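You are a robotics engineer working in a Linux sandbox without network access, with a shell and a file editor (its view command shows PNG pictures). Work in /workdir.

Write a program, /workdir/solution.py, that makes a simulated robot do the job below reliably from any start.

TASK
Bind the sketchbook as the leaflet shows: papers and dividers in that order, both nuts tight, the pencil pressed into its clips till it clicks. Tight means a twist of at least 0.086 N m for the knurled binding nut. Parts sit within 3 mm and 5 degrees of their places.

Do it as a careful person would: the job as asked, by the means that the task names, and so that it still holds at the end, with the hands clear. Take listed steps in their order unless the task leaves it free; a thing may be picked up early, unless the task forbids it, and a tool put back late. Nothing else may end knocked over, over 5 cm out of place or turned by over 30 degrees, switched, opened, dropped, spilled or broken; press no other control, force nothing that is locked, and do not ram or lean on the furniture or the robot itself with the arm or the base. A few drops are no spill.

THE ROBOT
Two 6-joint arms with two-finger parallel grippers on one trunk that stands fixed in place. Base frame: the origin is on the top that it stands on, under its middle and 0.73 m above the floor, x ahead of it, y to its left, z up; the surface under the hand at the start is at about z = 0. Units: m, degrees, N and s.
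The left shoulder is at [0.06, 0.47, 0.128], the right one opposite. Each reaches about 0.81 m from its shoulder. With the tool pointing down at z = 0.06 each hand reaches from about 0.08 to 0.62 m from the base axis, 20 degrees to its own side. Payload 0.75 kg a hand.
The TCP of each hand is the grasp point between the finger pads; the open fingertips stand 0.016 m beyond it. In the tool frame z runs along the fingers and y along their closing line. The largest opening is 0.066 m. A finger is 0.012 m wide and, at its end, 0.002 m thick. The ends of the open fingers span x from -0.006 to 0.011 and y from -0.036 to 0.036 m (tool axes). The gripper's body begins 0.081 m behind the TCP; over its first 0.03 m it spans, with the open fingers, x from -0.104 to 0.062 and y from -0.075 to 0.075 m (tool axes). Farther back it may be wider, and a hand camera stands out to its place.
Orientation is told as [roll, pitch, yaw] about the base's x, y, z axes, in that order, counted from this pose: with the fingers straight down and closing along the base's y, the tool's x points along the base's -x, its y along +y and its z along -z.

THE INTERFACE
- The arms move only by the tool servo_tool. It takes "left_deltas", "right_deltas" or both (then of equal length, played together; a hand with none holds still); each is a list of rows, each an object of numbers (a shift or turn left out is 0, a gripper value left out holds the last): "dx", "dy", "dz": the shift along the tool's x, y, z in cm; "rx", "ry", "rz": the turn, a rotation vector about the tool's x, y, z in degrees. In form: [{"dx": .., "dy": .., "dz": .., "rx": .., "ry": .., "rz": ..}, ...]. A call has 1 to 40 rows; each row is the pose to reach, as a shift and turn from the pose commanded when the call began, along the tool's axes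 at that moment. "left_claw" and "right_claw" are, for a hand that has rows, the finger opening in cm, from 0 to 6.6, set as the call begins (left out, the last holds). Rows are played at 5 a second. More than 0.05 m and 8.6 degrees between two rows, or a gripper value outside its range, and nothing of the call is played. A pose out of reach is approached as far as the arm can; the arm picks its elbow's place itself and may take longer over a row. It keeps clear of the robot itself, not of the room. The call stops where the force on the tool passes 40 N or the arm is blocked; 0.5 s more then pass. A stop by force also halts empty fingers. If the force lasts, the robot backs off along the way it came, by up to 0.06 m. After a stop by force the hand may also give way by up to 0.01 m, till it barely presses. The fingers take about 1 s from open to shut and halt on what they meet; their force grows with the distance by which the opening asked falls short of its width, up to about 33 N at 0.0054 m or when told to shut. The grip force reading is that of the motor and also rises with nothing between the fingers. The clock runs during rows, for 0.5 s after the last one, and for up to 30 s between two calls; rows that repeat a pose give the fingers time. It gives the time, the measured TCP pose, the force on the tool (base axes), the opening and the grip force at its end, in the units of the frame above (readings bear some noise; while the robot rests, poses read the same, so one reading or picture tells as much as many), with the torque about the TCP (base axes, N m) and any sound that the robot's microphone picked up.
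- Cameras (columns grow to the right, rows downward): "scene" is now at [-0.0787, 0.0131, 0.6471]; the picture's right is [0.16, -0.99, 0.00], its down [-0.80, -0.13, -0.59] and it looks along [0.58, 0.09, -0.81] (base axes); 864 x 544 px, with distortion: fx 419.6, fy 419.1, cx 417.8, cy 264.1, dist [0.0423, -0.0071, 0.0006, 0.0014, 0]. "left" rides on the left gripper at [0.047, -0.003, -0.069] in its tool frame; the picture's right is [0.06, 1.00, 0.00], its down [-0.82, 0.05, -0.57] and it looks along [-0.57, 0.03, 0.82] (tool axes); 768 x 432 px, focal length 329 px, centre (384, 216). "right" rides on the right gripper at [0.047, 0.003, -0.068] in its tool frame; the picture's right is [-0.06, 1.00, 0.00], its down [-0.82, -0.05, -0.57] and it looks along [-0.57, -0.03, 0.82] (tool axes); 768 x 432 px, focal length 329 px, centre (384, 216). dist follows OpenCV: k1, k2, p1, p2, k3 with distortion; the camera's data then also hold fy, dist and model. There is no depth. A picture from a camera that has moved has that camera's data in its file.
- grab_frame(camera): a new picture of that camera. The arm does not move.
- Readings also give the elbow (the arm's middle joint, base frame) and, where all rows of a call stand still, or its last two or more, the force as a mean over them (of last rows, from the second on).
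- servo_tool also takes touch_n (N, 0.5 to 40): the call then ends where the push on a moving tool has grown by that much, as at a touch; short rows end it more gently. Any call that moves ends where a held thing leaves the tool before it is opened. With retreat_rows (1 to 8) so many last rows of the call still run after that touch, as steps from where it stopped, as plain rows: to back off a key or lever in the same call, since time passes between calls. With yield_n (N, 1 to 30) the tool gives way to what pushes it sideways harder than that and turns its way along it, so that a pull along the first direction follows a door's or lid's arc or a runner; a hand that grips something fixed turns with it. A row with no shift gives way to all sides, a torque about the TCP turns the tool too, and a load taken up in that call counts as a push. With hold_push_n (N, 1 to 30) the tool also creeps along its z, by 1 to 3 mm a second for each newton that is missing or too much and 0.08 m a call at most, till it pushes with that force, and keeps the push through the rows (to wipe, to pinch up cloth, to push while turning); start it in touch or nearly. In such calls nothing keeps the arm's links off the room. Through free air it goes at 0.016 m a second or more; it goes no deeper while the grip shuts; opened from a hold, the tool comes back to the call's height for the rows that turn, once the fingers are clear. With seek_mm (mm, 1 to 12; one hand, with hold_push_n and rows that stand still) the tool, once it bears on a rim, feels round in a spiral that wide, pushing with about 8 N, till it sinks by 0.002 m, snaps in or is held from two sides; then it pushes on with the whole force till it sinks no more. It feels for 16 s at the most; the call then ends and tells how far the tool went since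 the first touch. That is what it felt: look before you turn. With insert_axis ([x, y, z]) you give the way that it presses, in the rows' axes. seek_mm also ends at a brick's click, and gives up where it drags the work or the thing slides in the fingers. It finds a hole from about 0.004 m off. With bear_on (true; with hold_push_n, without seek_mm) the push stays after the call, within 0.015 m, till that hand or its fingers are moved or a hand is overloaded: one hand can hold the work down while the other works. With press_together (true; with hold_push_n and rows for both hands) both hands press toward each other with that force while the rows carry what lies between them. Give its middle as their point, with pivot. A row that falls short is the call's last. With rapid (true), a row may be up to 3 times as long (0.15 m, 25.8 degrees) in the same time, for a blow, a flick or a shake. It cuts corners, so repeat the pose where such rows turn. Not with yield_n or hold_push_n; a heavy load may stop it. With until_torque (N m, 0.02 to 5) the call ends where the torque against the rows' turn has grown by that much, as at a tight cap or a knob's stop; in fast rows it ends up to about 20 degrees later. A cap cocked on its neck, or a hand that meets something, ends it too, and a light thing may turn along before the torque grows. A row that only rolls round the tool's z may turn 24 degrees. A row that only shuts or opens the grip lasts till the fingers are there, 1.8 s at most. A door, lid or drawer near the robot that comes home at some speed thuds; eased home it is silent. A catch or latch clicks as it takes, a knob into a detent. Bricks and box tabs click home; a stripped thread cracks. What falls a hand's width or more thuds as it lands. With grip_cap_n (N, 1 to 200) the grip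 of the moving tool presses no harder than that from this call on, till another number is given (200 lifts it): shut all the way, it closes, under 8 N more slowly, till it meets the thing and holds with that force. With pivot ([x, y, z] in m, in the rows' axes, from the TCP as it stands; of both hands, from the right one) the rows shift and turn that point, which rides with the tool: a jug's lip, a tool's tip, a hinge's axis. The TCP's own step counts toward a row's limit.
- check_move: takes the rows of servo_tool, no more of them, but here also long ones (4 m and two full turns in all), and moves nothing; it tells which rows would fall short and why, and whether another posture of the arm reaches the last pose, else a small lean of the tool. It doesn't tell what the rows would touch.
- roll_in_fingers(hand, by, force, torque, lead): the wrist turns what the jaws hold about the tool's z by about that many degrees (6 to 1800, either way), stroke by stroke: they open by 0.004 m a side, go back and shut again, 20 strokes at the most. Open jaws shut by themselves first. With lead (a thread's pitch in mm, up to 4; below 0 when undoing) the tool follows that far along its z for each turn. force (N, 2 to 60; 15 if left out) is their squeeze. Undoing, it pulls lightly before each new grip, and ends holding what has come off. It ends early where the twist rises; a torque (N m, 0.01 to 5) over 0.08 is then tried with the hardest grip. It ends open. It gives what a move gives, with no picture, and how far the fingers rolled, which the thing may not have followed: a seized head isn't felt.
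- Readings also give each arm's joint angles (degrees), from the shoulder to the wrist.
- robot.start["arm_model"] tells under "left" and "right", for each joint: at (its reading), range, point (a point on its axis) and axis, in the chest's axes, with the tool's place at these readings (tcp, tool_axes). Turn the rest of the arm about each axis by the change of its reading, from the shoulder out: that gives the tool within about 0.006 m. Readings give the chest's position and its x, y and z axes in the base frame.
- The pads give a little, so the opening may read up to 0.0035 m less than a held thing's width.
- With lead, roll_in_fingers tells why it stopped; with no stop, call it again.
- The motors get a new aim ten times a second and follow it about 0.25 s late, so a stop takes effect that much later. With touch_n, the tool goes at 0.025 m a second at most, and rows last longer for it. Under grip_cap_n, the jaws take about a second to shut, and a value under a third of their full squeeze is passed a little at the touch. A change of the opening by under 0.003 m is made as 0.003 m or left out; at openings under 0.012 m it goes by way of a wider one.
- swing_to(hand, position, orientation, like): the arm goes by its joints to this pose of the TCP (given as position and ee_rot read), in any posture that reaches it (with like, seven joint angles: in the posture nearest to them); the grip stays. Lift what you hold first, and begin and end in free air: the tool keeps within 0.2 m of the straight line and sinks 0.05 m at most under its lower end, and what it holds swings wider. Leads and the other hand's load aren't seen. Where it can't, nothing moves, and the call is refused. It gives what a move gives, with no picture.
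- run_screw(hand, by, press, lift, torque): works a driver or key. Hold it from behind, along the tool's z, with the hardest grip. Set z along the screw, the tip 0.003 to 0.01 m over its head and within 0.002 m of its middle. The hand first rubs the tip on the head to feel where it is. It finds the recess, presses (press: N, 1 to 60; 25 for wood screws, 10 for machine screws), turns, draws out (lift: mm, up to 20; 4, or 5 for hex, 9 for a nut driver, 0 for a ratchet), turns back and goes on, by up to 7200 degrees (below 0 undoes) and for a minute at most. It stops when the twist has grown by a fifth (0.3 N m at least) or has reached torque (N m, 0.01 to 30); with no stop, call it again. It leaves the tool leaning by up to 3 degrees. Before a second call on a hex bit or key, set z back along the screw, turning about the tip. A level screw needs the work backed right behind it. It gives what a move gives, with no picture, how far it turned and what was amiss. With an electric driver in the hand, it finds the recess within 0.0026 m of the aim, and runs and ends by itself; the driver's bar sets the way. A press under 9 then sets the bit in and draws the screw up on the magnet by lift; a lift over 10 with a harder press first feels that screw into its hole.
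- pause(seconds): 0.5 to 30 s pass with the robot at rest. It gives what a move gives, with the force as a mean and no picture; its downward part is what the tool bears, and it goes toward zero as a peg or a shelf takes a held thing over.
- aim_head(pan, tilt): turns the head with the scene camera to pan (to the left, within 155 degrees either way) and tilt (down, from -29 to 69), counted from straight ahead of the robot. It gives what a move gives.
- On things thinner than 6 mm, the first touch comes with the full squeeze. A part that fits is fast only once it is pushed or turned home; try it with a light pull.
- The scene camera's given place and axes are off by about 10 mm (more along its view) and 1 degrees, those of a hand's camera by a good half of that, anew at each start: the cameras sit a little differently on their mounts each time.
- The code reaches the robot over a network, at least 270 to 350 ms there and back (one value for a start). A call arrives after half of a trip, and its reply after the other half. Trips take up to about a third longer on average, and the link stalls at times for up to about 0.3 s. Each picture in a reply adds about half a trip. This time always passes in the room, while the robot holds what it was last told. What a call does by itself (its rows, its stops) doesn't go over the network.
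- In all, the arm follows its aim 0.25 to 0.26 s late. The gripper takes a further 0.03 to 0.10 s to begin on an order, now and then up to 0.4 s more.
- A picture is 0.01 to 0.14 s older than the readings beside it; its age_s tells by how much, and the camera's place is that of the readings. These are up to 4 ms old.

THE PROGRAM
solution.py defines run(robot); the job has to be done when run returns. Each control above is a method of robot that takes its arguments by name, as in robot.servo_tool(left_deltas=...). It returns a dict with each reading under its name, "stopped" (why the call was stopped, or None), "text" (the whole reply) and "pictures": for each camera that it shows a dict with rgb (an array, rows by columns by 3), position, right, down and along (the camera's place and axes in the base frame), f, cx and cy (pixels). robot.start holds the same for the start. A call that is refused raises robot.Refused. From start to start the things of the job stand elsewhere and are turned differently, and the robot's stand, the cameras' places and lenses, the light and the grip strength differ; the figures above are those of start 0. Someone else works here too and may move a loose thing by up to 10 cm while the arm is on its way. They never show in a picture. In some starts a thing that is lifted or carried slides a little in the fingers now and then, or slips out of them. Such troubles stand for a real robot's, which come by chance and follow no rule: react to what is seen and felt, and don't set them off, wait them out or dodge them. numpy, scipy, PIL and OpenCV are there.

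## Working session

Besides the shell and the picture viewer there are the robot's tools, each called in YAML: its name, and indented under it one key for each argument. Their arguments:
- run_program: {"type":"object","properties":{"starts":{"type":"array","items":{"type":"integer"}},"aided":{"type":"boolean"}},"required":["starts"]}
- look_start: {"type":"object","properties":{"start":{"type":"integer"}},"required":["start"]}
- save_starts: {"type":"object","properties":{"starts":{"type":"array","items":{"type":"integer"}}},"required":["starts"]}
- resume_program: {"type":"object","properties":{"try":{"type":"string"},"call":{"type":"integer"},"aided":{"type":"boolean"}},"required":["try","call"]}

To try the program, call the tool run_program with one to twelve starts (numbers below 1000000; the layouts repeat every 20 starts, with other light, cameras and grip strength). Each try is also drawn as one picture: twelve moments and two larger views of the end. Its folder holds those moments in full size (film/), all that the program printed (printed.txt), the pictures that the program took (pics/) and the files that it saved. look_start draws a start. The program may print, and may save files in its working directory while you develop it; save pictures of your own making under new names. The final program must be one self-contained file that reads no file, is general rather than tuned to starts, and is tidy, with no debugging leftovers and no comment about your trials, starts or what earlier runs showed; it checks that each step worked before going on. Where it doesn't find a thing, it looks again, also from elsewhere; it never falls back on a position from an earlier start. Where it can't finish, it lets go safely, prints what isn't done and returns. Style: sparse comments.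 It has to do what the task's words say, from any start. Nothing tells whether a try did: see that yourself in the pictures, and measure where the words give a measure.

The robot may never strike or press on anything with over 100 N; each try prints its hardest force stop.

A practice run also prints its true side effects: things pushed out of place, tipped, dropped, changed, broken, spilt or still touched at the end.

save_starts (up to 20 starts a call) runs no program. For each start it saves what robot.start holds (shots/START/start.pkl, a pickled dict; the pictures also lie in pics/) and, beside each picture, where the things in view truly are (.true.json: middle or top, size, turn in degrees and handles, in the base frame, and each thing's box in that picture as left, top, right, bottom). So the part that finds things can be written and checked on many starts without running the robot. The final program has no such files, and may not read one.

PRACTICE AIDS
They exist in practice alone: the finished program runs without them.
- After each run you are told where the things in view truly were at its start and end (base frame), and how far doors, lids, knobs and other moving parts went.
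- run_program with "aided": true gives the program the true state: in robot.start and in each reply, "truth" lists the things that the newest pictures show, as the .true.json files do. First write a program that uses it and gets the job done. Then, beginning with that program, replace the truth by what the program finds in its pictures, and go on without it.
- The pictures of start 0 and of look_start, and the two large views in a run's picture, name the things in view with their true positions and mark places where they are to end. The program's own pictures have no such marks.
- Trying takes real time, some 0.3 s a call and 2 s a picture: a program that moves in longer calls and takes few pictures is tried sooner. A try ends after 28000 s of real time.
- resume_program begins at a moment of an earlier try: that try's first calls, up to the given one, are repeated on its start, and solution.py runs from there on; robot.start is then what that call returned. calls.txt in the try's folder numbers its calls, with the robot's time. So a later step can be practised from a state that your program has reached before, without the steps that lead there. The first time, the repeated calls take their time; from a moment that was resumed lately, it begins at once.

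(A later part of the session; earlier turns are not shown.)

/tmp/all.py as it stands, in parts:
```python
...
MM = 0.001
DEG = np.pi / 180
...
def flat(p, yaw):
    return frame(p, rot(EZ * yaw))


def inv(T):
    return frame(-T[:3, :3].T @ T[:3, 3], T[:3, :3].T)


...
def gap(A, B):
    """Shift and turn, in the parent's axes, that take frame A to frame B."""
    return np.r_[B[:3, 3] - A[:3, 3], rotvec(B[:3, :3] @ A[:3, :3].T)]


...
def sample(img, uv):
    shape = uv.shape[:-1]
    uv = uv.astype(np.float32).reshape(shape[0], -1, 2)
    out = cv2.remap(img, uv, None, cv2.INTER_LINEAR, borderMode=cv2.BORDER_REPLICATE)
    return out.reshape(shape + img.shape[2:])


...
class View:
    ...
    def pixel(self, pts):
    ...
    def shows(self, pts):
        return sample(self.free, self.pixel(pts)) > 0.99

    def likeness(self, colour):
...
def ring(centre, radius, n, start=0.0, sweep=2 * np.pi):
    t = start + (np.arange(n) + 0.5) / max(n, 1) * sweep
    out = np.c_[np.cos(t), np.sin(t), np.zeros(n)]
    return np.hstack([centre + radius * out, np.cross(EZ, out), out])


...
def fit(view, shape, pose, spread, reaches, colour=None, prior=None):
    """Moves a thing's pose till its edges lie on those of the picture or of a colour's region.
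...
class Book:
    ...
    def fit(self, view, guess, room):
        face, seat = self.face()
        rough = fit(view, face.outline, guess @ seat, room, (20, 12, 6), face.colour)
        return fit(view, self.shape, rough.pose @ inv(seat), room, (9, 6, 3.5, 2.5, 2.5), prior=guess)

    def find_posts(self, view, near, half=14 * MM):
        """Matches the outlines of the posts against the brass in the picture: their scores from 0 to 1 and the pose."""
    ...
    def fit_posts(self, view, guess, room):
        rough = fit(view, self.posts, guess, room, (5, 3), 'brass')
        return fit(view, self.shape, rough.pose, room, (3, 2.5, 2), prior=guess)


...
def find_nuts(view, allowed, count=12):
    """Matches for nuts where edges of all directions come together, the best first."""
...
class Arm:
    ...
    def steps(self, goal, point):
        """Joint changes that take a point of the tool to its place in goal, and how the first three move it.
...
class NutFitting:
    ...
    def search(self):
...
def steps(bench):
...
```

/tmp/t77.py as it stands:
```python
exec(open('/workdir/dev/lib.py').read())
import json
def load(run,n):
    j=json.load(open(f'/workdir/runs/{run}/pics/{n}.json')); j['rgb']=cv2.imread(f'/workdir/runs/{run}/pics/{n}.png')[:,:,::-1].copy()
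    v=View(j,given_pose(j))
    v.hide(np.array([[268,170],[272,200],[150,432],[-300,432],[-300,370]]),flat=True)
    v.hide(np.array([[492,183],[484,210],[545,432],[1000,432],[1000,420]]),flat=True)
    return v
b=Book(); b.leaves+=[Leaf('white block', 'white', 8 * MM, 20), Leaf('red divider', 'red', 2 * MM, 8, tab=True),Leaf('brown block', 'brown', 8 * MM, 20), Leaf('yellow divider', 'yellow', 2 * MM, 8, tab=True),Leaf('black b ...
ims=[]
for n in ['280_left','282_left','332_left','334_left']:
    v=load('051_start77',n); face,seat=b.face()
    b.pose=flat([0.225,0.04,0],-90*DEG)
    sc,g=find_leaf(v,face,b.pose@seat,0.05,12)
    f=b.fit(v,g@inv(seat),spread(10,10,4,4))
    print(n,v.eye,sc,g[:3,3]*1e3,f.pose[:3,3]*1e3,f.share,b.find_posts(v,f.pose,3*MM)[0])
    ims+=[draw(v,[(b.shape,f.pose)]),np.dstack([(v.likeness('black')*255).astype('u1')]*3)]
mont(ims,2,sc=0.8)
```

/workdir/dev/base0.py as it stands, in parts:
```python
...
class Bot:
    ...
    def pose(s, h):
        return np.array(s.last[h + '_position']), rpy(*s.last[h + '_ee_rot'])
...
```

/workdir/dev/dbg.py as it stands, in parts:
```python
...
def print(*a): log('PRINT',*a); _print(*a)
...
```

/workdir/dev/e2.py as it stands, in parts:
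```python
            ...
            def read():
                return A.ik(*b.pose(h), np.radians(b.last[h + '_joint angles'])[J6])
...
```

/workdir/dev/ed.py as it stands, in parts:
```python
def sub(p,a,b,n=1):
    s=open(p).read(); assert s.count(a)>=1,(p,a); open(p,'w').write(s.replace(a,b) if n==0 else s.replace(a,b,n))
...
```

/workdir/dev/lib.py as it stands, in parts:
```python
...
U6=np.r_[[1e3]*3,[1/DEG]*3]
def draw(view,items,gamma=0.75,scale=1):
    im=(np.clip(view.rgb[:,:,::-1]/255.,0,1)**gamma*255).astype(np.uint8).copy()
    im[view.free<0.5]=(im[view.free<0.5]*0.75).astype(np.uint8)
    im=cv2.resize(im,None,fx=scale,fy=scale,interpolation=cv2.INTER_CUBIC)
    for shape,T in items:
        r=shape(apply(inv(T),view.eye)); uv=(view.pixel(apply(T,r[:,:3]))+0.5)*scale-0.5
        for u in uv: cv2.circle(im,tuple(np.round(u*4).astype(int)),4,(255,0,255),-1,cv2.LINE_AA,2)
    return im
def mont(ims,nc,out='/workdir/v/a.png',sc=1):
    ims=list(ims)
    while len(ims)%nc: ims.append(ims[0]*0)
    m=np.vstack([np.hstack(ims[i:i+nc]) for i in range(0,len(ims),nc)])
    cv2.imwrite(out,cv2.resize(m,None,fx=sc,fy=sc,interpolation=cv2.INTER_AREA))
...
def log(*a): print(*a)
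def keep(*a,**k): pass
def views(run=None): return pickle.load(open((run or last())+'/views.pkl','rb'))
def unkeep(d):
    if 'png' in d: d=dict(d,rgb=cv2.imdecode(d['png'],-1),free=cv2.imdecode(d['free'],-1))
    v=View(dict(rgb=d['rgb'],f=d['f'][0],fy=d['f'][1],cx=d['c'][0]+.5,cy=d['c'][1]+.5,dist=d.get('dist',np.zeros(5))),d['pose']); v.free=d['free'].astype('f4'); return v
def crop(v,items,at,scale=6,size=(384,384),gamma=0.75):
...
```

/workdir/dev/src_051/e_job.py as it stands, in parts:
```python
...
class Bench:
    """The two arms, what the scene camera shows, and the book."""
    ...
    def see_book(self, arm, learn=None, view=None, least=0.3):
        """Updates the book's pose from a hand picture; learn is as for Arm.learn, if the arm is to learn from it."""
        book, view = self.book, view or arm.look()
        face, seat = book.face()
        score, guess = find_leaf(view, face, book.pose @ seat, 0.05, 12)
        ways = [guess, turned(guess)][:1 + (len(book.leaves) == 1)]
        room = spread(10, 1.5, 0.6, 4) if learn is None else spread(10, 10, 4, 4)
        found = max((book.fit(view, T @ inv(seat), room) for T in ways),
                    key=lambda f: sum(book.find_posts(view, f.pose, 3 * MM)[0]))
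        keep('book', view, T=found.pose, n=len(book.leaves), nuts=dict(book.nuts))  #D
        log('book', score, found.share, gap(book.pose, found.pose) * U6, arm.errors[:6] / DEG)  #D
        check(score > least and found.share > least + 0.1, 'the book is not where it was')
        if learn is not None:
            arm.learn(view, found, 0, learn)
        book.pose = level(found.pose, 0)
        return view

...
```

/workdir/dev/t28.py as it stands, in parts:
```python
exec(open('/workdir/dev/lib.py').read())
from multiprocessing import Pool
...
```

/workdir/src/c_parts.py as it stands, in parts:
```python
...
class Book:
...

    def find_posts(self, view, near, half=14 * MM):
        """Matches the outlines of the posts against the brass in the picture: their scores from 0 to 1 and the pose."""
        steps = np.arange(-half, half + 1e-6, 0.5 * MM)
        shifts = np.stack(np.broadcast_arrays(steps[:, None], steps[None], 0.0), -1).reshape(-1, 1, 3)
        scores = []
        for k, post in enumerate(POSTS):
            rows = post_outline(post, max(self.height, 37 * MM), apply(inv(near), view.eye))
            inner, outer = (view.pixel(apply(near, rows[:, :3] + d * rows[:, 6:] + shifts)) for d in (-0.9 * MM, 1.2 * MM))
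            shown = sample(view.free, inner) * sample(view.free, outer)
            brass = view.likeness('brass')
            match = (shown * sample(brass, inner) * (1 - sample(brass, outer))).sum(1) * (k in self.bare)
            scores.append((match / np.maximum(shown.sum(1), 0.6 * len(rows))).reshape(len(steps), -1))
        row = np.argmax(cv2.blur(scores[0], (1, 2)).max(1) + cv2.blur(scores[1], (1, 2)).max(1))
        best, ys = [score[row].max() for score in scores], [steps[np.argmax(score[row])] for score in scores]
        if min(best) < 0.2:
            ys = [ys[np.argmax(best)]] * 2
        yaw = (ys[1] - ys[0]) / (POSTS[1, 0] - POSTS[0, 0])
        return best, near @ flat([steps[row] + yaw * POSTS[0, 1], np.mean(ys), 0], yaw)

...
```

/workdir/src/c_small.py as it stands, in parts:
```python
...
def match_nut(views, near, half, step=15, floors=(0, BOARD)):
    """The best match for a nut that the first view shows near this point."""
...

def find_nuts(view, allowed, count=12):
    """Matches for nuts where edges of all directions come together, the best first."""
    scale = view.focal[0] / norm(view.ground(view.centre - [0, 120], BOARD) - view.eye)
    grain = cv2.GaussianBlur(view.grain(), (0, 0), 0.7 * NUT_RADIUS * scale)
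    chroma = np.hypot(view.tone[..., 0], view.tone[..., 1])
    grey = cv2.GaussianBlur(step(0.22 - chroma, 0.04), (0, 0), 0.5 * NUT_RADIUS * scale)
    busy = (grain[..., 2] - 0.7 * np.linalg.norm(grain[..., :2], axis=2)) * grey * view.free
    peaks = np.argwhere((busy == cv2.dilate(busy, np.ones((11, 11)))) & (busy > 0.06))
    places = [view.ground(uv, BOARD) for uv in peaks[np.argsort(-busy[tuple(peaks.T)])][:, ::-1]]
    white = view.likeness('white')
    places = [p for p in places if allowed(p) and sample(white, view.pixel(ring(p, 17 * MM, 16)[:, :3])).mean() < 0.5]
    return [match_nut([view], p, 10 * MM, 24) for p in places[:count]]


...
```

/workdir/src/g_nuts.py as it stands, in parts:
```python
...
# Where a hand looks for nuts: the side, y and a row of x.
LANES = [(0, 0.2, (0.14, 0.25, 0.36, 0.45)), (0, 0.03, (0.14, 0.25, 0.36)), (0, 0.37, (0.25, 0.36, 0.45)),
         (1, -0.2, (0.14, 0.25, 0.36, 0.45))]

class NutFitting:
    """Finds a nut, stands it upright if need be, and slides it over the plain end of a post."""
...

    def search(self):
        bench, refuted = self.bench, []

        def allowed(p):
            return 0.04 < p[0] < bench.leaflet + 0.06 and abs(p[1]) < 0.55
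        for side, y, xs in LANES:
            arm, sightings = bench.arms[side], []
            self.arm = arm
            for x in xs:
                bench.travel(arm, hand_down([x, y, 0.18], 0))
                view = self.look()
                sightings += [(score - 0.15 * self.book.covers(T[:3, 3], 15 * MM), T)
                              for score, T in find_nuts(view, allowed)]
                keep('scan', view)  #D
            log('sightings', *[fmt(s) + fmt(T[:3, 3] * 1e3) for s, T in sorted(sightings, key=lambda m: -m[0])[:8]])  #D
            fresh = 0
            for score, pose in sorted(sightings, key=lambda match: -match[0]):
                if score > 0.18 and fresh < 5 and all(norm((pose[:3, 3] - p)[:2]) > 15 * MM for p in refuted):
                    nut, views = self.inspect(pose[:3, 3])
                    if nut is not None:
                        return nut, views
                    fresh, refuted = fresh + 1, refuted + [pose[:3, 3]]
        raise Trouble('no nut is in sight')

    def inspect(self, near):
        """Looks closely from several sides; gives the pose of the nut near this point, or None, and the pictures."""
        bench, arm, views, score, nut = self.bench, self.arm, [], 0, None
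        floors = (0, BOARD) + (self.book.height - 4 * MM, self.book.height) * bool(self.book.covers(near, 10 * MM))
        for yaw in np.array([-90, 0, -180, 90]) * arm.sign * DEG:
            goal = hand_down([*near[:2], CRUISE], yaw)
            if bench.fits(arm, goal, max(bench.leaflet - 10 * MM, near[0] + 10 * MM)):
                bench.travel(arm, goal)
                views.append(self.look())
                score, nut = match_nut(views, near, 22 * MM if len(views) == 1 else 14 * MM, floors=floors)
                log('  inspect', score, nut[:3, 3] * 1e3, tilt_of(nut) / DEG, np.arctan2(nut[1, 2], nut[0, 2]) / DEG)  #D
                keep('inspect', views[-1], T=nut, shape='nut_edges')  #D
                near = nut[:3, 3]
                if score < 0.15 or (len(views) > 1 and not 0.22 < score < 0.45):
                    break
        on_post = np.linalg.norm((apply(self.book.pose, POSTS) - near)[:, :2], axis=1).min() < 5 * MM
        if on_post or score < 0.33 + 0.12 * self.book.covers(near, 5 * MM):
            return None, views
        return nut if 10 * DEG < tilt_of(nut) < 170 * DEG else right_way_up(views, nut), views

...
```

```bash
cd /workdir && python - <<'E'
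import json,glob,re,numpy as np,os
T={}
for d in sorted(glob.glob('shots/*'),key=lambda s:int(s.split('/')[1])):
    f=glob.glob(d+'/pics/*scene*.true.json')
    if not f: continue
    j=json.load(open(f[0])); s=int(d.split('/')[1])
    things=j['things']
    L=[t for t in things if 'leaflet' in t['name']]
    N=[t for t in things if 'nut' in t['name']]
    if L and s<20:
        T[s%20]=L[0]; print(s,L[0]['centre'],L[0]['size'],L[0]['yaw'],[n['centre'] for n in N])
for f in sorted(glob.glob('runs/04[4-8]*/log.txt')):
    s=int(re.search(r'start(\d+)',f).group(1)); t=open(f).read()
    v=re.findall(r'leaflet\s+([\d.]+)',t); sh=re.findall(r'scene shift\s+\[?\s*(-?[\d.]+)',t)
    if v and s%20 in T: print(f[5:17],v,sh,'foot',round(T[s%20]['centre'][0]*1e3-68), [m for m in re.findall(r'inspect\s+\S+\s+\[\s*(-?[\d.]+)',t) if float(m)>430])
E
```

```text
0 [0.619, 0.04, 0.133] [0.42, 0.193, 0.265] -90.0 [[0.358, -0.148, 0.028], [0.154, 0.178, 0.007], [0.319, 0.183, 0.025]]
1 [0.619, 0.09, 0.133] [0.42, 0.193, 0.265] -90.0 [[0.356, -0.068, 0.028], [0.238, 0.238, 0.025], [0.426, 0.196, 0.009]]
2 [0.618, -0.011, 0.133] [0.42, 0.193, 0.265] -90.0 [[0.332, -0.124, 0.028], [0.245, 0.18, 0.025], [0.3, 0.18, 0.025]]
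3 [0.619, 0.09, 0.133] [0.42, 0.193, 0.265] -90.0 [[0.314, -0.07, 0.028], [0.243, 0.238, 0.025], [0.312, 0.259, 0.025]]
4 [0.567, 0.05, 0.133] [0.42, 0.193, 0.265] -91.0 [[0.26, -0.117, 0.028], [0.2, 0.188, 0.025], [0.255, 0.186, 0.025]]
5 [0.619, 0.09, 0.133] [0.42, 0.193, 0.265] -90.0 [[0.348, -0.089, 0.028], [0.214, 0.24, 0.007], [0.314, 0.242, 0.025]]
6 [0.617, 0.06, 0.133] [0.42, 0.193, 0.265] -91.0 [[0.301, -0.151, 0.028], [0.224, 0.234, 0.025], [0.321, 0.245, 0.025]]
8 [0.617, -0.021, 0.133] [0.42, 0.193, 0.265] -90.0 [[0.282, -0.22, 0.028], [0.234, 0.079, 0.025], [0.293, 0.023, 0.007]]
9 [0.569, 0.04, 0.133] [0.42, 0.193, 0.265] -90.0 [[0.261, -0.116, 0.028], [0.134, 0.185, 0.007], [0.257, 0.185, 0.025]]
10 [0.568, 0.092, 0.133] [0.42, 0.193, 0.265] -90.0 [[0.222, -0.101, 0.028], [0.102, 0.231, 0.007], [0.248, 0.196, 0.01]]
11 [0.569, 0.04, 0.133] [0.42, 0.193, 0.265] -90.0 [[0.273, -0.142, 0.028], [0.106, 0.176, 0.007], [0.257, 0.182, 0.025]]
12 [0.619, -0.01, 0.133] [0.42, 0.193, 0.265] -90.0 [[0.281, -0.203, 0.028], [0.183, 0.137, 0.007], [0.314, 0.153, 0.025]]
13 [0.569, 0.04, 0.133] [0.42, 0.193, 0.265] -90.0 [[0.311, -0.102, 0.028], [0.168, 0.205, 0.025], [0.25, 0.189, 0.025]]
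14 [0.615, 0.069, 0.133] [0.42, 0.193, 0.265] -90.0 [[0.308, -0.076, 0.028], [0.192, 0.228, 0.007]]
15 [0.605, 0.059, 0.133] [0.42, 0.193, 0.265] -87.0 [[0.335, -0.118, 0.028], [0.223, 0.181, 0.025], [0.402, 0.106, 0.007]]
16 [0.619, -0.01, 0.133] [0.42, 0.193, 0.265] -90.0 [[0.326, -0.145, 0.028], [0.224, 0.132, 0.007], [0.317, 0.16, 0.025]]
17 [0.619, 0.09, 0.133] [0.42, 0.193, 0.265] -90.0 [[0.294, -0.081, 0.028], [0.154, 0.232, 0.007], [0.299, 0.236, 0.025]]
18 [0.569, 0.04, 0.133] [0.42, 0.193, 0.265] -90.0 [[0.259, -0.141, 0.028], [0.146, 0.186, 0.007], [0.469, 0.366, 0.007]]
19 [0.569, -0.01, 0.133] [0.42, 0.193, 0.265] -90.0 [[0.276, -0.164, 0.028], [0.105, 0.128, 0.007], [0.44, 0.133, 0.009]]
044_start33/ ['466.00', '466.00', '476.00'] ['11.5'] foot 501 []
044_start52/ ['532.00', '532.00', '530.00'] ['-1.70'] foot 551 []
044_start53/ ['486.00', '486.00', '478.00'] ['-7.15'] foot 501 []
044_start54/ ['540.00', '540.00', '530.00'] ['-11.0'] foot 547 ['468.9', '468.4', '507.0', '506.3']
044_start55/ ['510.00', '510.00', '496.00'] ['-12.4'] foot 537 []
044_start56/ ['522.00', '522.00', '526.00', '526.00', '526.00', '526.00', '526.00'] ['3.95'] foot 551 []
044_start57/ ['524.00', '524.00', '524.00', '526.00', '526.00', '526.00'] ['2.13'] foot 551 []
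044_start58/ ['478.00', '478.00', '478.00', '478.00', '478.00', '478.00'] ['-0.69'] foot 501 ['465.7', '465.7']
044_start59/ ['458.00', '458.00', '476.00'] ['16.1'] foot 501 ['489.8', '489.7', '430.9', '430.9', '430.9', '430.9', '446.8', '446.8', '446.8']
044_start69/ ['448.00', '448.00', '448.00', '478.00', '478.00', '478.00'] ['31.0'] foot 501 []
044_start74/ ['520.00', '520.00', '530.00'] ['9.67'] foot 547 ['507.3', '507.3']
044_start79/ ['480.00', '480.00', '490.00'] ['5.37'] foot 501 ['438.1', '439.5', '431.8', '431.8', '492.7', '492.2', '447.9', '447.9', '447.9', '447.9']
048_start60/ ['524.00', '524.00', '550.00'] ['24.8'] foot 551 []
048_start61/ ['532.00', '532.00', '522.00'] ['-9.21'] foot 551 []
048_start62/ ['526.00', '526.00', '544.00'] ['17.0'] foot 550 []
048_start63/ ['512.00', '512.00', '506.00'] ['-5.40'] foot 551 []
048_start64/ ['482.00', '482.00', '480.00'] ['-1.36'] foot 499 []
048_start65/ ['504.00', '504.00', '518.00', '518.00'] ['13.0'] foot 551 []
048_start66/ ['490.00', '490.00', '504.00', '504.00', '504.00'] ['14.6'] foot 549 []
048_start68/ ['522.00', '522.00', '522.00'] ['1.26'] foot 549 []
048_start70/ ['456.00', '456.00', '472.00', '472.00'] ['16.3'] foot 500 []
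048_start71/ ['478.00', '478.00', '494.00'] ['17.3'] foot 501 []
048_start73/ ['482.00', '482.00', '472.00', '472.00', '472.00'] ['-10.2'] foot 501 []
```

```bash
cd /workdir && cat > /tmp/tl.py <<'E'
exec(open('/workdir/dev/lib.py').read())
import re,json
def ringshare(v,p,r):
    pts=ring(p,r*MM,24)[:,:3]; s=v.shows(pts)
    return float((sample(v.likeness('table'),v.pixel(pts))*s).sum()/max(s.sum(),1))
tiles=[]
def tile(v,p,txt):
    c=crop(v,[],p,scale=2,size=(192,192)); cv2.putText(c,txt,(2,14),0,0.45,(0,0,255),1); tiles.append(c)
for run in sorted(glob.glob('/workdir/runs/04[48]_start*')):
    if not os.path.exists(run+'/views.pkl'): continue
    t=open(run+'/log.txt').read(); L=float(re.findall(r'leaflet\s+([\d.]+)',t)[-1])*MM
    for i,d in enumerate(views(run)):
        if d.get('tag',d.get('name'))=='scan' and d['pose'][0,3]>0.28:
            v=unkeep(d)
            for s,T in find_nuts(v,lambda p:L-0.05<p[0]<L+0.06 and abs(p[1])<0.55):
                if s>0.18: tile(v,T[:3,3],'%s %.2f %d t%.2f'%(run[-2:],s,(T[0,3]-L)*1e3,ringshare(v,T[:3,3],17)))
        if d.get('tag',d.get('name'))=='inspect' and d['T'][0,3]>L-0.05:
            v=unkeep(d); T=d['T']; tile(v,T[:3,3],'%s I %d t%.2f'%(run[-2:],(T[0,3]-L)*1e3,ringshare(v,T[:3,3],17)))
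print(len(tiles)); mont(tiles[:72],9)
E
python - <<'E'
import pickle
d=pickle.load(open('/workdir/runs/048_start60/views.pkl','rb'))[5]; print({k:type(v) if not isinstance(v,str) else v for k,v in d.items()})
E
time python /tmp/tl.py
```

```text
{'tag': 'book', 'png': <class 'numpy.ndarray'>, 'pose': <class 'numpy.ndarray'>, 'free': <class 'numpy.ndarray'>, 'f': <class 'numpy.ndarray'>, 'c': <class 'numpy.ndarray'>, 'dist': <class 'numpy.ndarray'>, 'T': <class 'numpy.ndarray'>, 'n': <class 'int'>, 'nuts': <class 'dict'>}
511
real	3m30.562s
user	3m29.365s
sys	0m0.439s
```

View /workdir/v/a.png

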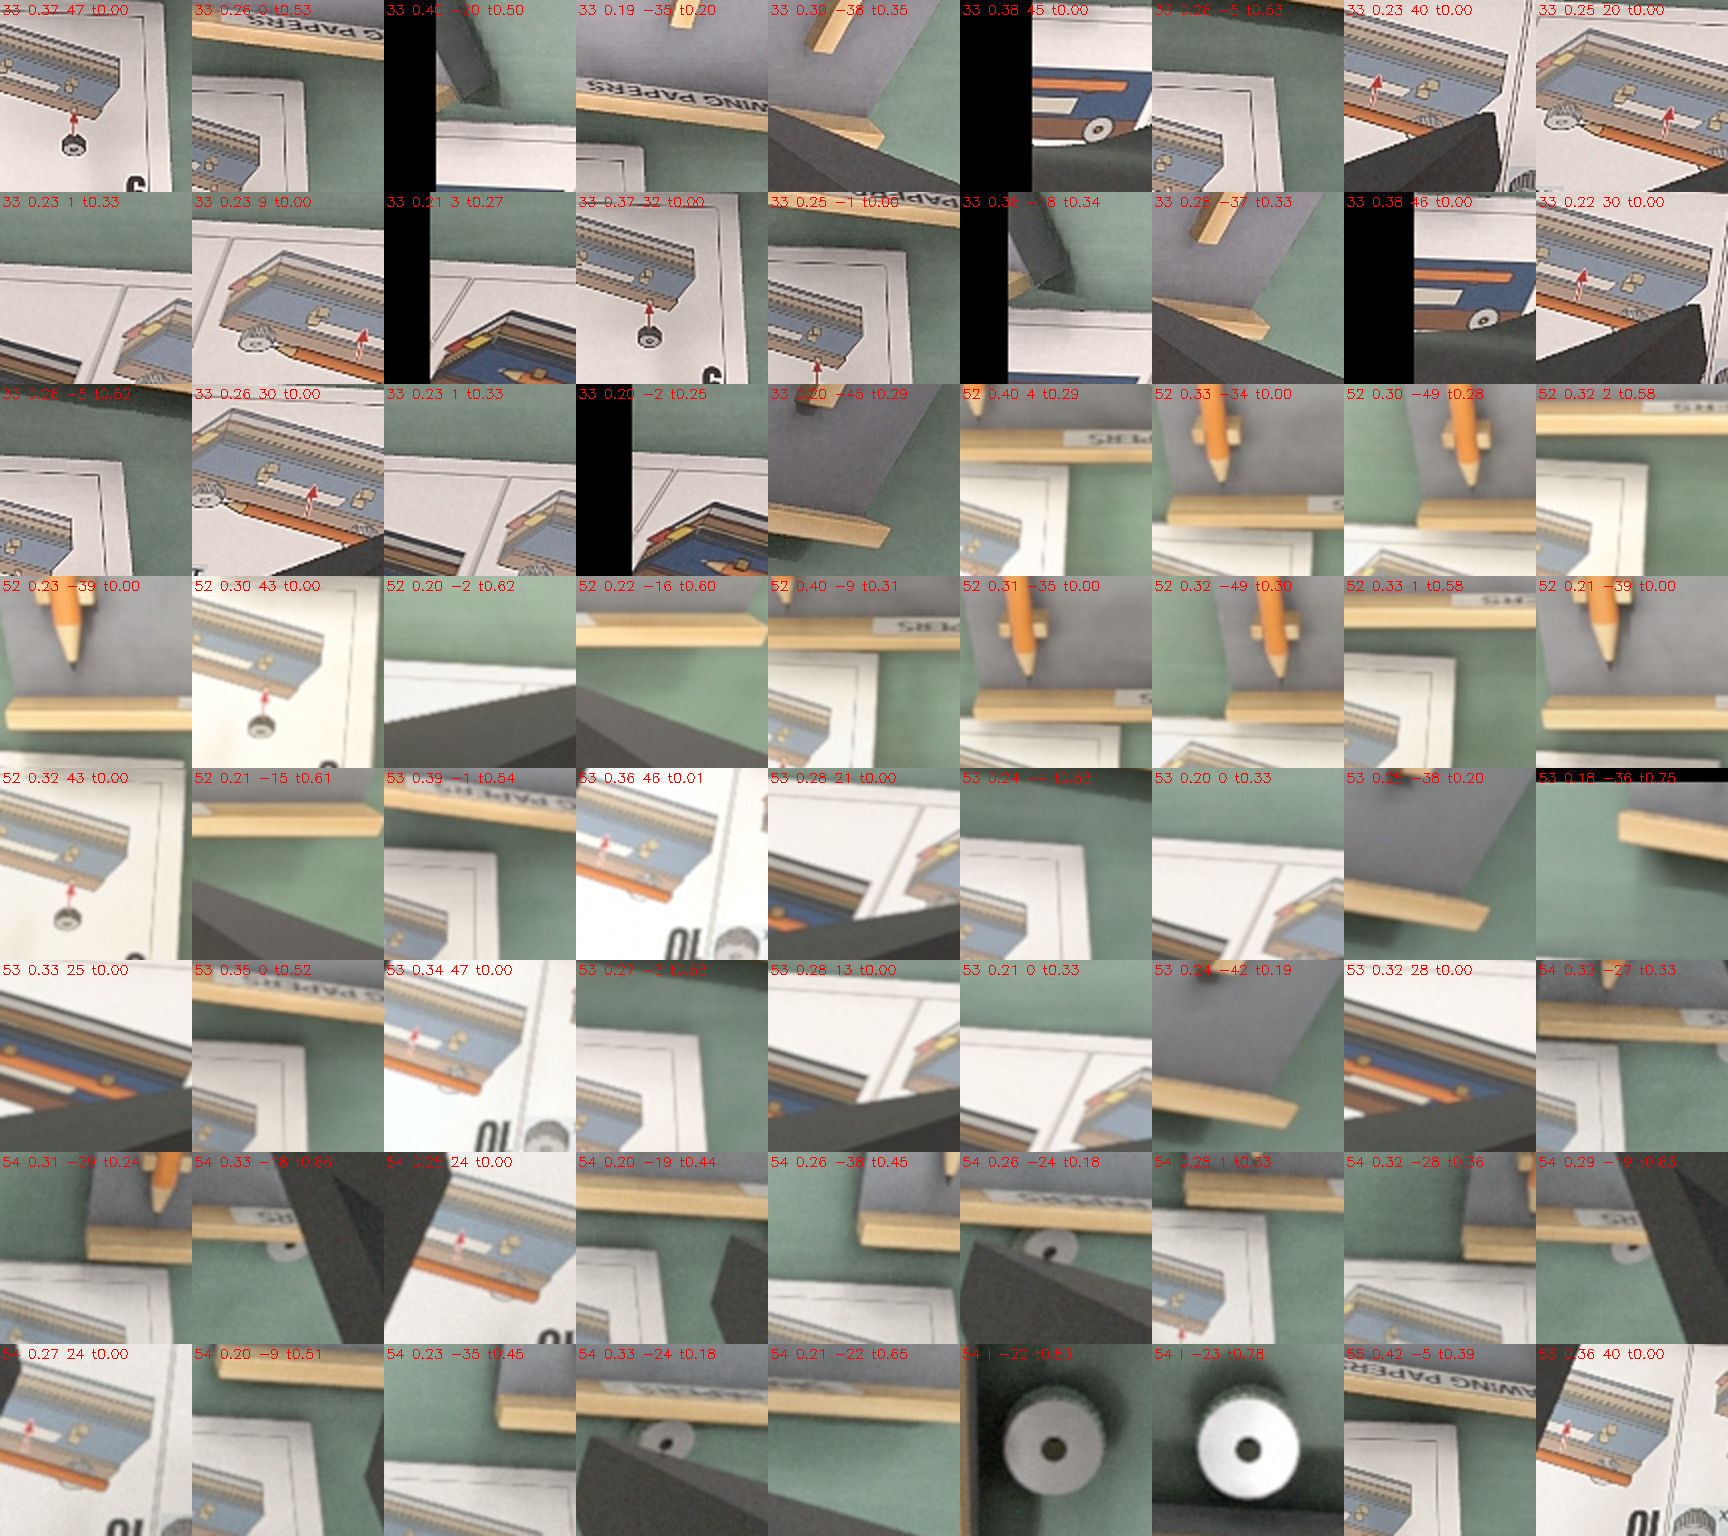

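```bash
cd /workdir && python - <<'E'
exec(open('dev/ed.py').read())
sub('src/c_small.py',"""def find_nuts(view, allowed, count=12):""","""def surroundings(view, colour, point):
    \"\"\"How much of what shows round a nut at this point has this colour, from 0 to 1.\"\"\"
    uv = view.pixel(ring(point, 17 * MM, 24)[:, :3])
    shown = sample(view.free, uv)
    return sample(view.likeness(colour), uv) @ shown / max(shown.sum(), 1)


def find_nuts(view, allowed, count=12):""")
sub('src/c_small.py',"""    white = view.likeness('white')
    places = [p for p in places if allowed(p) and sample(white, view.pixel(ring(p, 17 * MM, 16)[:, :3])).mean() < 0.5]
    return [match_nut([view], p, 10 * MM, 24) for p in places[:count]]
""","""    places = [p for p in places if allowed(view, p) and surroundings(view, 'white', p) < 0.5]
    matches = [match_nut([view], p, 10 * MM, 24) for p in places[:count]]
    return [(score, pose) for score, pose in matches if allowed(view, pose[:3, 3])]
""")
sub('src/g_nuts.py',"""    def search(self):
        bench, refuted = self.bench, []

        def allowed(p):
            return 0.04 < p[0] < bench.leaflet + 0.06 and abs(p[1]) < 0.55
""","""    def allowed(self, view, point):
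        \"\"\"Whether a nut can lie here. As far out as the leaflet, which has nuts drawn on it, it needs bare table round it.\"\"\"
        beyond = point[0] - self.bench.leaflet
        return (point[0] > 0.04 and abs(point[1]) < 0.55 and beyond < 0.06
                and (beyond < -8 * MM or surroundings(view, 'table', point) > 0.65))

    def search(self):
        bench, refuted = self.bench, []
""")
sub('src/g_nuts.py',"find_nuts(view, allowed)]","find_nuts(view, self.allowed)]")
sub('src/g_nuts.py',"""max(bench.leaflet - 10 * MM, near[0] + 10 * MM)):""","""max(bench.leaflet - 10 * MM, near[0])):""")
sub('src/g_nuts.py',"""                near = nut[:3, 3]
                if score < 0.15 or""","""                near = nut[:3, 3]
                score *= self.allowed(views[-1], near)
                if score < 0.15 or""")
sub('src/g_nuts.py',"""LANES = [(0, 0.2, (0.14, 0.25, 0.36, 0.45)), (0, 0.03, (0.14, 0.25, 0.36)), (0, 0.37, (0.25, 0.36, 0.45)),
         (1, -0.2, (0.14, 0.25, 0.36, 0.45))]""","""LANES = [(0, 0.2, (0.11, 0.23, 0.35, 0.45)), (0, 0.03, (0.14, 0.25, 0.36)), (0, 0.37, (0.25, 0.36, 0.45)),
         (1, -0.2, (0.11, 0.23, 0.35, 0.45))]""")
sub('src/e_job.py',"""        found = max((book.fit(view, T @ inv(seat), room) for T in ways),
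                    key=lambda f: sum(book.find_posts(view, f.pose, 3 * MM)[0]))
""","""
        def posts(found):
            return sum(book.find_posts(view, found.pose, 3 * MM)[0])
        found = max((book.fit(view, T @ inv(seat), room) for T in ways), key=posts)
        if len(book.leaves) > 1 and not book.nuts and posts(found) < 0.3:
            # Sheen can hide the colour of the top leaf's end; the posts then tell where the book lies along its length.
            slid = book.fit_posts(view, book.find_posts(view, found.pose, 55 * MM)[1], room)
            log('SLID', found.share, slid.share, posts(slid), gap(found.pose, slid.pose) * U6)  #D
            found = slid if posts(slid) > 0.3 and slid.share > found.share else found
""")
E
cat > /tmp/t77b.py <<'E'
exec(open('/tmp/t77.py').read().split('ims=[]')[0])
class A: errors=np.zeros(15)
ims=[]
for n in ['280_left','282_left','332_left','334_left','351_left','353_left','370_left','372_left']:
    v=load('051_start77',n); B=Bench.__new__(Bench); B.book=b; b.pose=flat([0.225,0.04,0],-90*DEG); t=time.time()
    B.see_book(A,view=v); print(n,b.pose[:3,3]*1e3,time.time()-t)
    ims.append(draw(v,[(b.shape,b.pose)]))
mont(ims,2,sc=0.6)
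B.leaflet=0.46
for n in ['479','517','519','513','515']:
    v=load('051_start90',n+'_left'); N=NutFitting(B,1)
    print(n,[(round(s,2),np.round(T[:3,3]*1e3).tolist()) for s,T in find_nuts(v,N.allowed) if s>0.18])
E
python /tmp/t77b.py
```

```text
book 0.6140260100364685 0.8990825688073395 [-0.65  1.68  2.15 -1.73 -0.08  0.97] [0. 0. 0. 0. 0. 0.]
280_left [224.35  41.68   0.  ] 0.09296417236328125Traceback (most recent call last):
  File "/tmp/t77b.py", line 6, in <module>
    B.see_book(A,view=v); print(n,b.pose[:3,3]*1e3,time.time()-t)
    ~~~~~~~~~~^^^^^^^^^^
  File "/tmp/all.py", line 1112, in see_book
    slid = book.fit_posts(view, book.find_posts(view, found.pose, 55 * MM)[1], room)
                                ~~~~~~~~~~~~~~~^^^^^^^^^^^^^^^^^^^^^^^^^^^
  File "/tmp/all.py", line 500, in find_posts
    shown = sample(view.free, inner) * sample(view.free, outer)
            ~~~~~~^^^^^^^^^^^^^^^^^^
  File "/tmp/all.py", line 114, in sample
    out = cv2.remap(img, uv, None, cv2.INTER_LINEAR, borderMode=cv2.BORDER_REPLICATE)
cv2.error: OpenCV(4.12.0) /io/opencv/modules/imgproc/src/imgwarp.cpp:1713: error: (-215:Assertion failed) dst.cols < SHRT_MAX && dst.rows < SHRT_MAX && src.cols < SHRT_MAX && src.rows < SHRT_MAX in function 'remap'
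```

View /workdir/v/a.png

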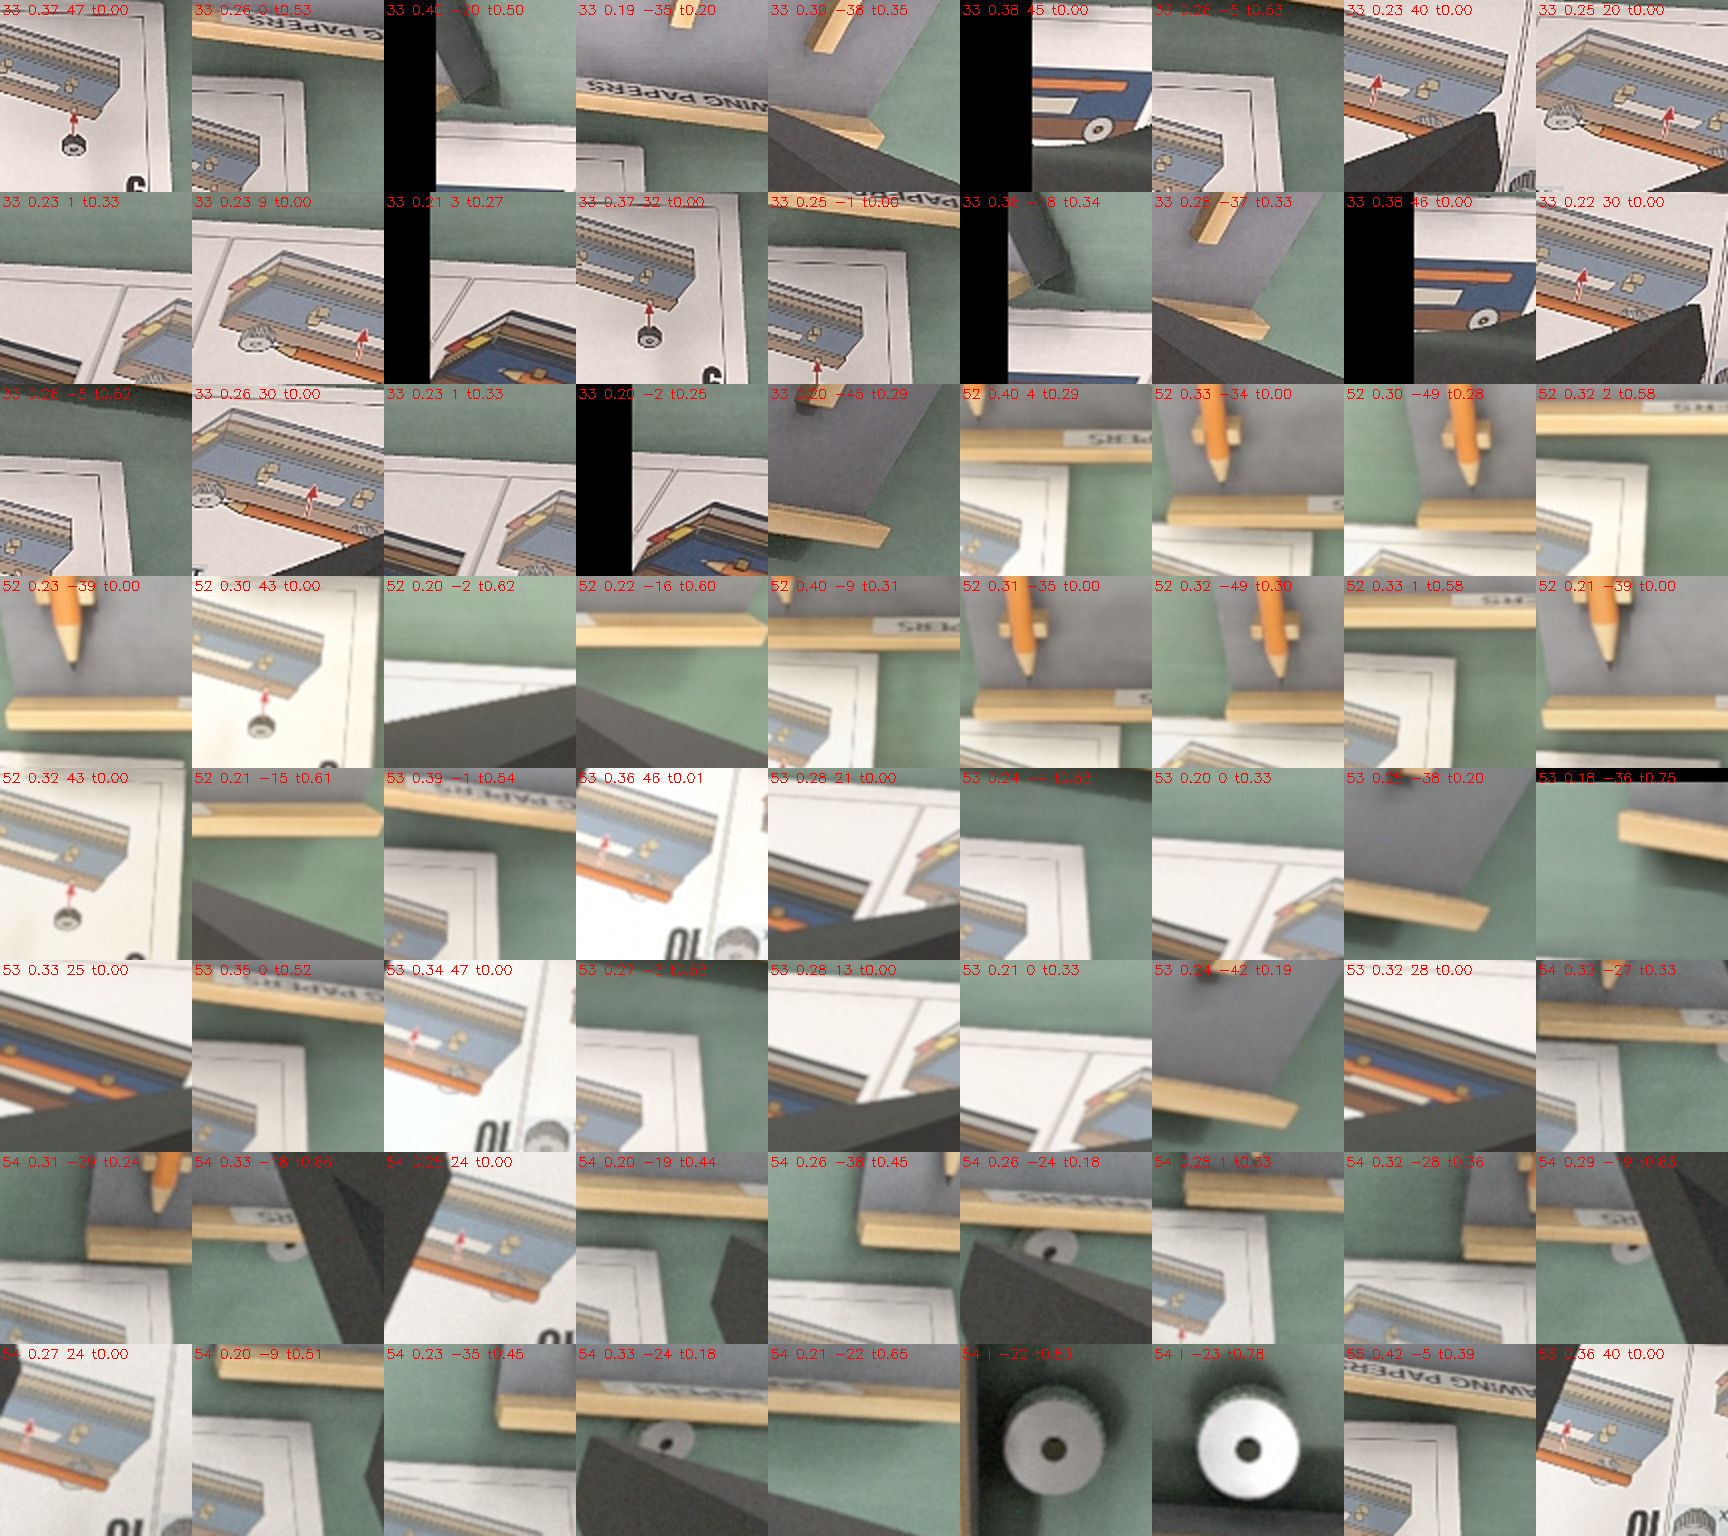

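```bash
cd /workdir && python - <<'E'
exec(open('dev/ed.py').read())
sub('src/c_parts.py',"""    def find_posts(self, view, near, half=14 * MM):""","""    def find_posts(self, view, near, half=14 * MM, along=0.0):""")
sub('src/c_parts.py',"""        steps = np.arange(-half, half + 1e-6, 0.5 * MM)
        shifts = np.stack(np.broadcast_arrays(steps[:, None], steps[None], 0.0), -1).reshape(-1, 1, 3)
""","""        lengthwise, across = (np.arange(-reach, reach + 1e-6, 0.5 * MM) for reach in (half + along, half))
        shifts = np.stack(np.broadcast_arrays(lengthwise[:, None], across[None], 0.0), -1).reshape(-1, 1, 3)
""")
sub('src/c_parts.py',".reshape(len(steps), -1))",".reshape(len(lengthwise), -1))")
sub('src/c_parts.py',"[steps[np.argmax(score[row])] for","[across[np.argmax(score[row])] for")
sub('src/c_parts.py',"flat([steps[row] + yaw","flat([lengthwise[row] + yaw")
sub('src/e_job.py',"book.find_posts(view, found.pose, 55 * MM)[1]","book.find_posts(view, found.pose, 6 * MM, 50 * MM)[1]")
sub('src/c_small.py',"""    places = [p for p in places if allowed(view, p) and surroundings(view, 'white', p) < 0.5]
    matches = [match_nut([view], p, 10 * MM, 24) for p in places[:count]]
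""","""    places = [p for p in places if allowed(view, p) and surroundings(view, 'white', p) < 0.5]
    matches = [match_nut([view], p, 10 * MM, 24) for p in places[:count]]
""")
sub('src/g_nuts.py',"""        \"\"\"Whether a nut can lie here. As far out as the leaflet, which has nuts drawn on it, it needs bare table round it.\"\"\"
        beyond = point[0] - self.bench.leaflet
        return (point[0] > 0.04 and abs(point[1]) < 0.55 and beyond < 0.06
                and (beyond < -8 * MM or surroundings(view, 'table', point) > 0.65))
""","""        \"\"\"Whether a nut can lie here. Near the leaflet, which has nuts drawn on it, some table must show round it.\"\"\"
        beyond = point[0] - self.bench.leaflet
        on_leaflet = beyond > -0.035 and (surroundings(view, 'table', point) < 0.1 or surroundings(view, 'white', point) > 0.4)
        return point[0] > 0.04 and abs(point[1]) < 0.55 and beyond < 0.06 and not on_leaflet
""")
sub('src/g_nuts.py',"max(bench.leaflet - 10 * MM, near[0])):","max(bench.leaflet - 25 * MM, near[0])):")
E
python /tmp/t77b.py
```

```text
book 0.6140260100364685 0.8990825688073395 [-0.65  1.68  2.15 -1.73 -0.08  0.97] [0. 0. 0. 0. 0. 0.]
280_left [224.35  41.68   0.  ] 0.09884476661682129
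SLID 0.5029940119760479 0.864406779661017 1.5662994 [  0.89 -45.34   1.21  -0.49  -0.29   0.12]
book 0.6210921406745911 0.864406779661017 [-0.63  2.62  1.8  -1.9  -0.43  1.07] [0. 0. 0. 0. 0. 0.]
282_left [224.37  42.62   0.  ] 0.1529092788696289
book 0.5849890112876892 0.944954128440367 [ -1.46 -37.73   2.36  -1.76  -0.39   1.98] [0. 0. 0. 0. 0. 0.]
332_left [223.54   2.27   0.  ] 0.09425544738769531
SLID 0.5348837209302325 0.8383233532934131 1.7493525 [  1.06 -27.37   0.53  -0.06  -0.43  -0.05]
book 0.7721948027610779 0.8383233532934131 [ -3.48 -36.84   0.72  -1.72  -0.35   1.92] [0. 0. 0. 0. 0. 0.]
334_left [221.52   3.16   0.  ] 0.14781713485717773
book 0.5729525089263916 0.9364406779661016 [ -0.83 -37.92   2.93  -1.83  -0.39   1.99] [0. 0. 0. 0. 0. 0.]
351_left [224.17   2.08   0.  ] 0.09332156181335449
SLID 0.5234375 0.8757763975155279 1.6473656 [  0.94 -26.76   0.54  -0.13  -0.18  -0.06]
book 0.7814681529998779 0.8757763975155279 [ -3.42 -36.64   0.92  -1.74  -0.16   1.91] [0. 0. 0. 0. 0. 0.]
353_left [221.58   3.36   0.  ] 0.14507293701171875
book 0.5612515211105347 0.9067796610169492 [ -0.79 -37.92   2.79  -1.86  -0.48   2.  ] [0. 0. 0. 0. 0. 0.]
370_left [224.21   2.08   0.  ] 0.0931706428527832
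SLID 0.5703125 0.8641975308641975 1.5950332 [  0.93 -27.14   0.6   -0.09  -0.11  -0.04]
book 0.7787017822265625 0.8641975308641975 [ -3.47 -36.59   0.95  -1.71  -0.12   1.92] [0. 0. 0. 0. 0. 0.]
372_left [221.53   3.41   0.  ] 0.15054798126220703
479 []
517 [(0.29, [407.0, 289.0, 29.0]), (0.33, [411.0, 203.0, 10.0]), (0.33, [405.0, 289.0, 29.0]), (0.28, [417.0, 94.0, 10.0]), (0.34, [408.0, 193.0, 28.0]), (0.19, [308.0, 410.0, 11.0]), (0.25, [401.0, 401.0, 11.0]), (0.26, [363.0, 299.0, 10.0]), (0.29, [371.0, 404.0, 10.0]), (0.19, [414.0, 420.0, 11.0]), (0.18, [375.0, 405.0, 29.0])]
519 [(0.33, [500.0, 115.0, 29.0]), (0.26, [506.0, 310.0, 10.0]), (0.18, [402.0, 404.0, 11.0]), (0.21, [503.0, 37.0, 10.0])]
513 [(0.35, [175.0, 111.0, 28.0]), (0.36, [405.0, 191.0, 10.0]), (0.27, [186.0, 313.0, 10.0]), (0.2, [406.0, 282.0, 10.0]), (0.24, [412.0, 226.0, 10.0])]
515 [(0.32, [293.0, 300.0, 28.0]), (0.33, [394.0, 197.0, 29.0]), (0.45, [227.0, 69.0, 29.0]), (0.3, [302.0, 94.0, 10.0]), (0.31, [309.0, -23.0, 28.0]), (0.26, [415.0, 226.0, 10.0]), (0.32, [301.0, 424.0, 11.0]), (0.19, [401.0, 295.0, 11.0])]
```

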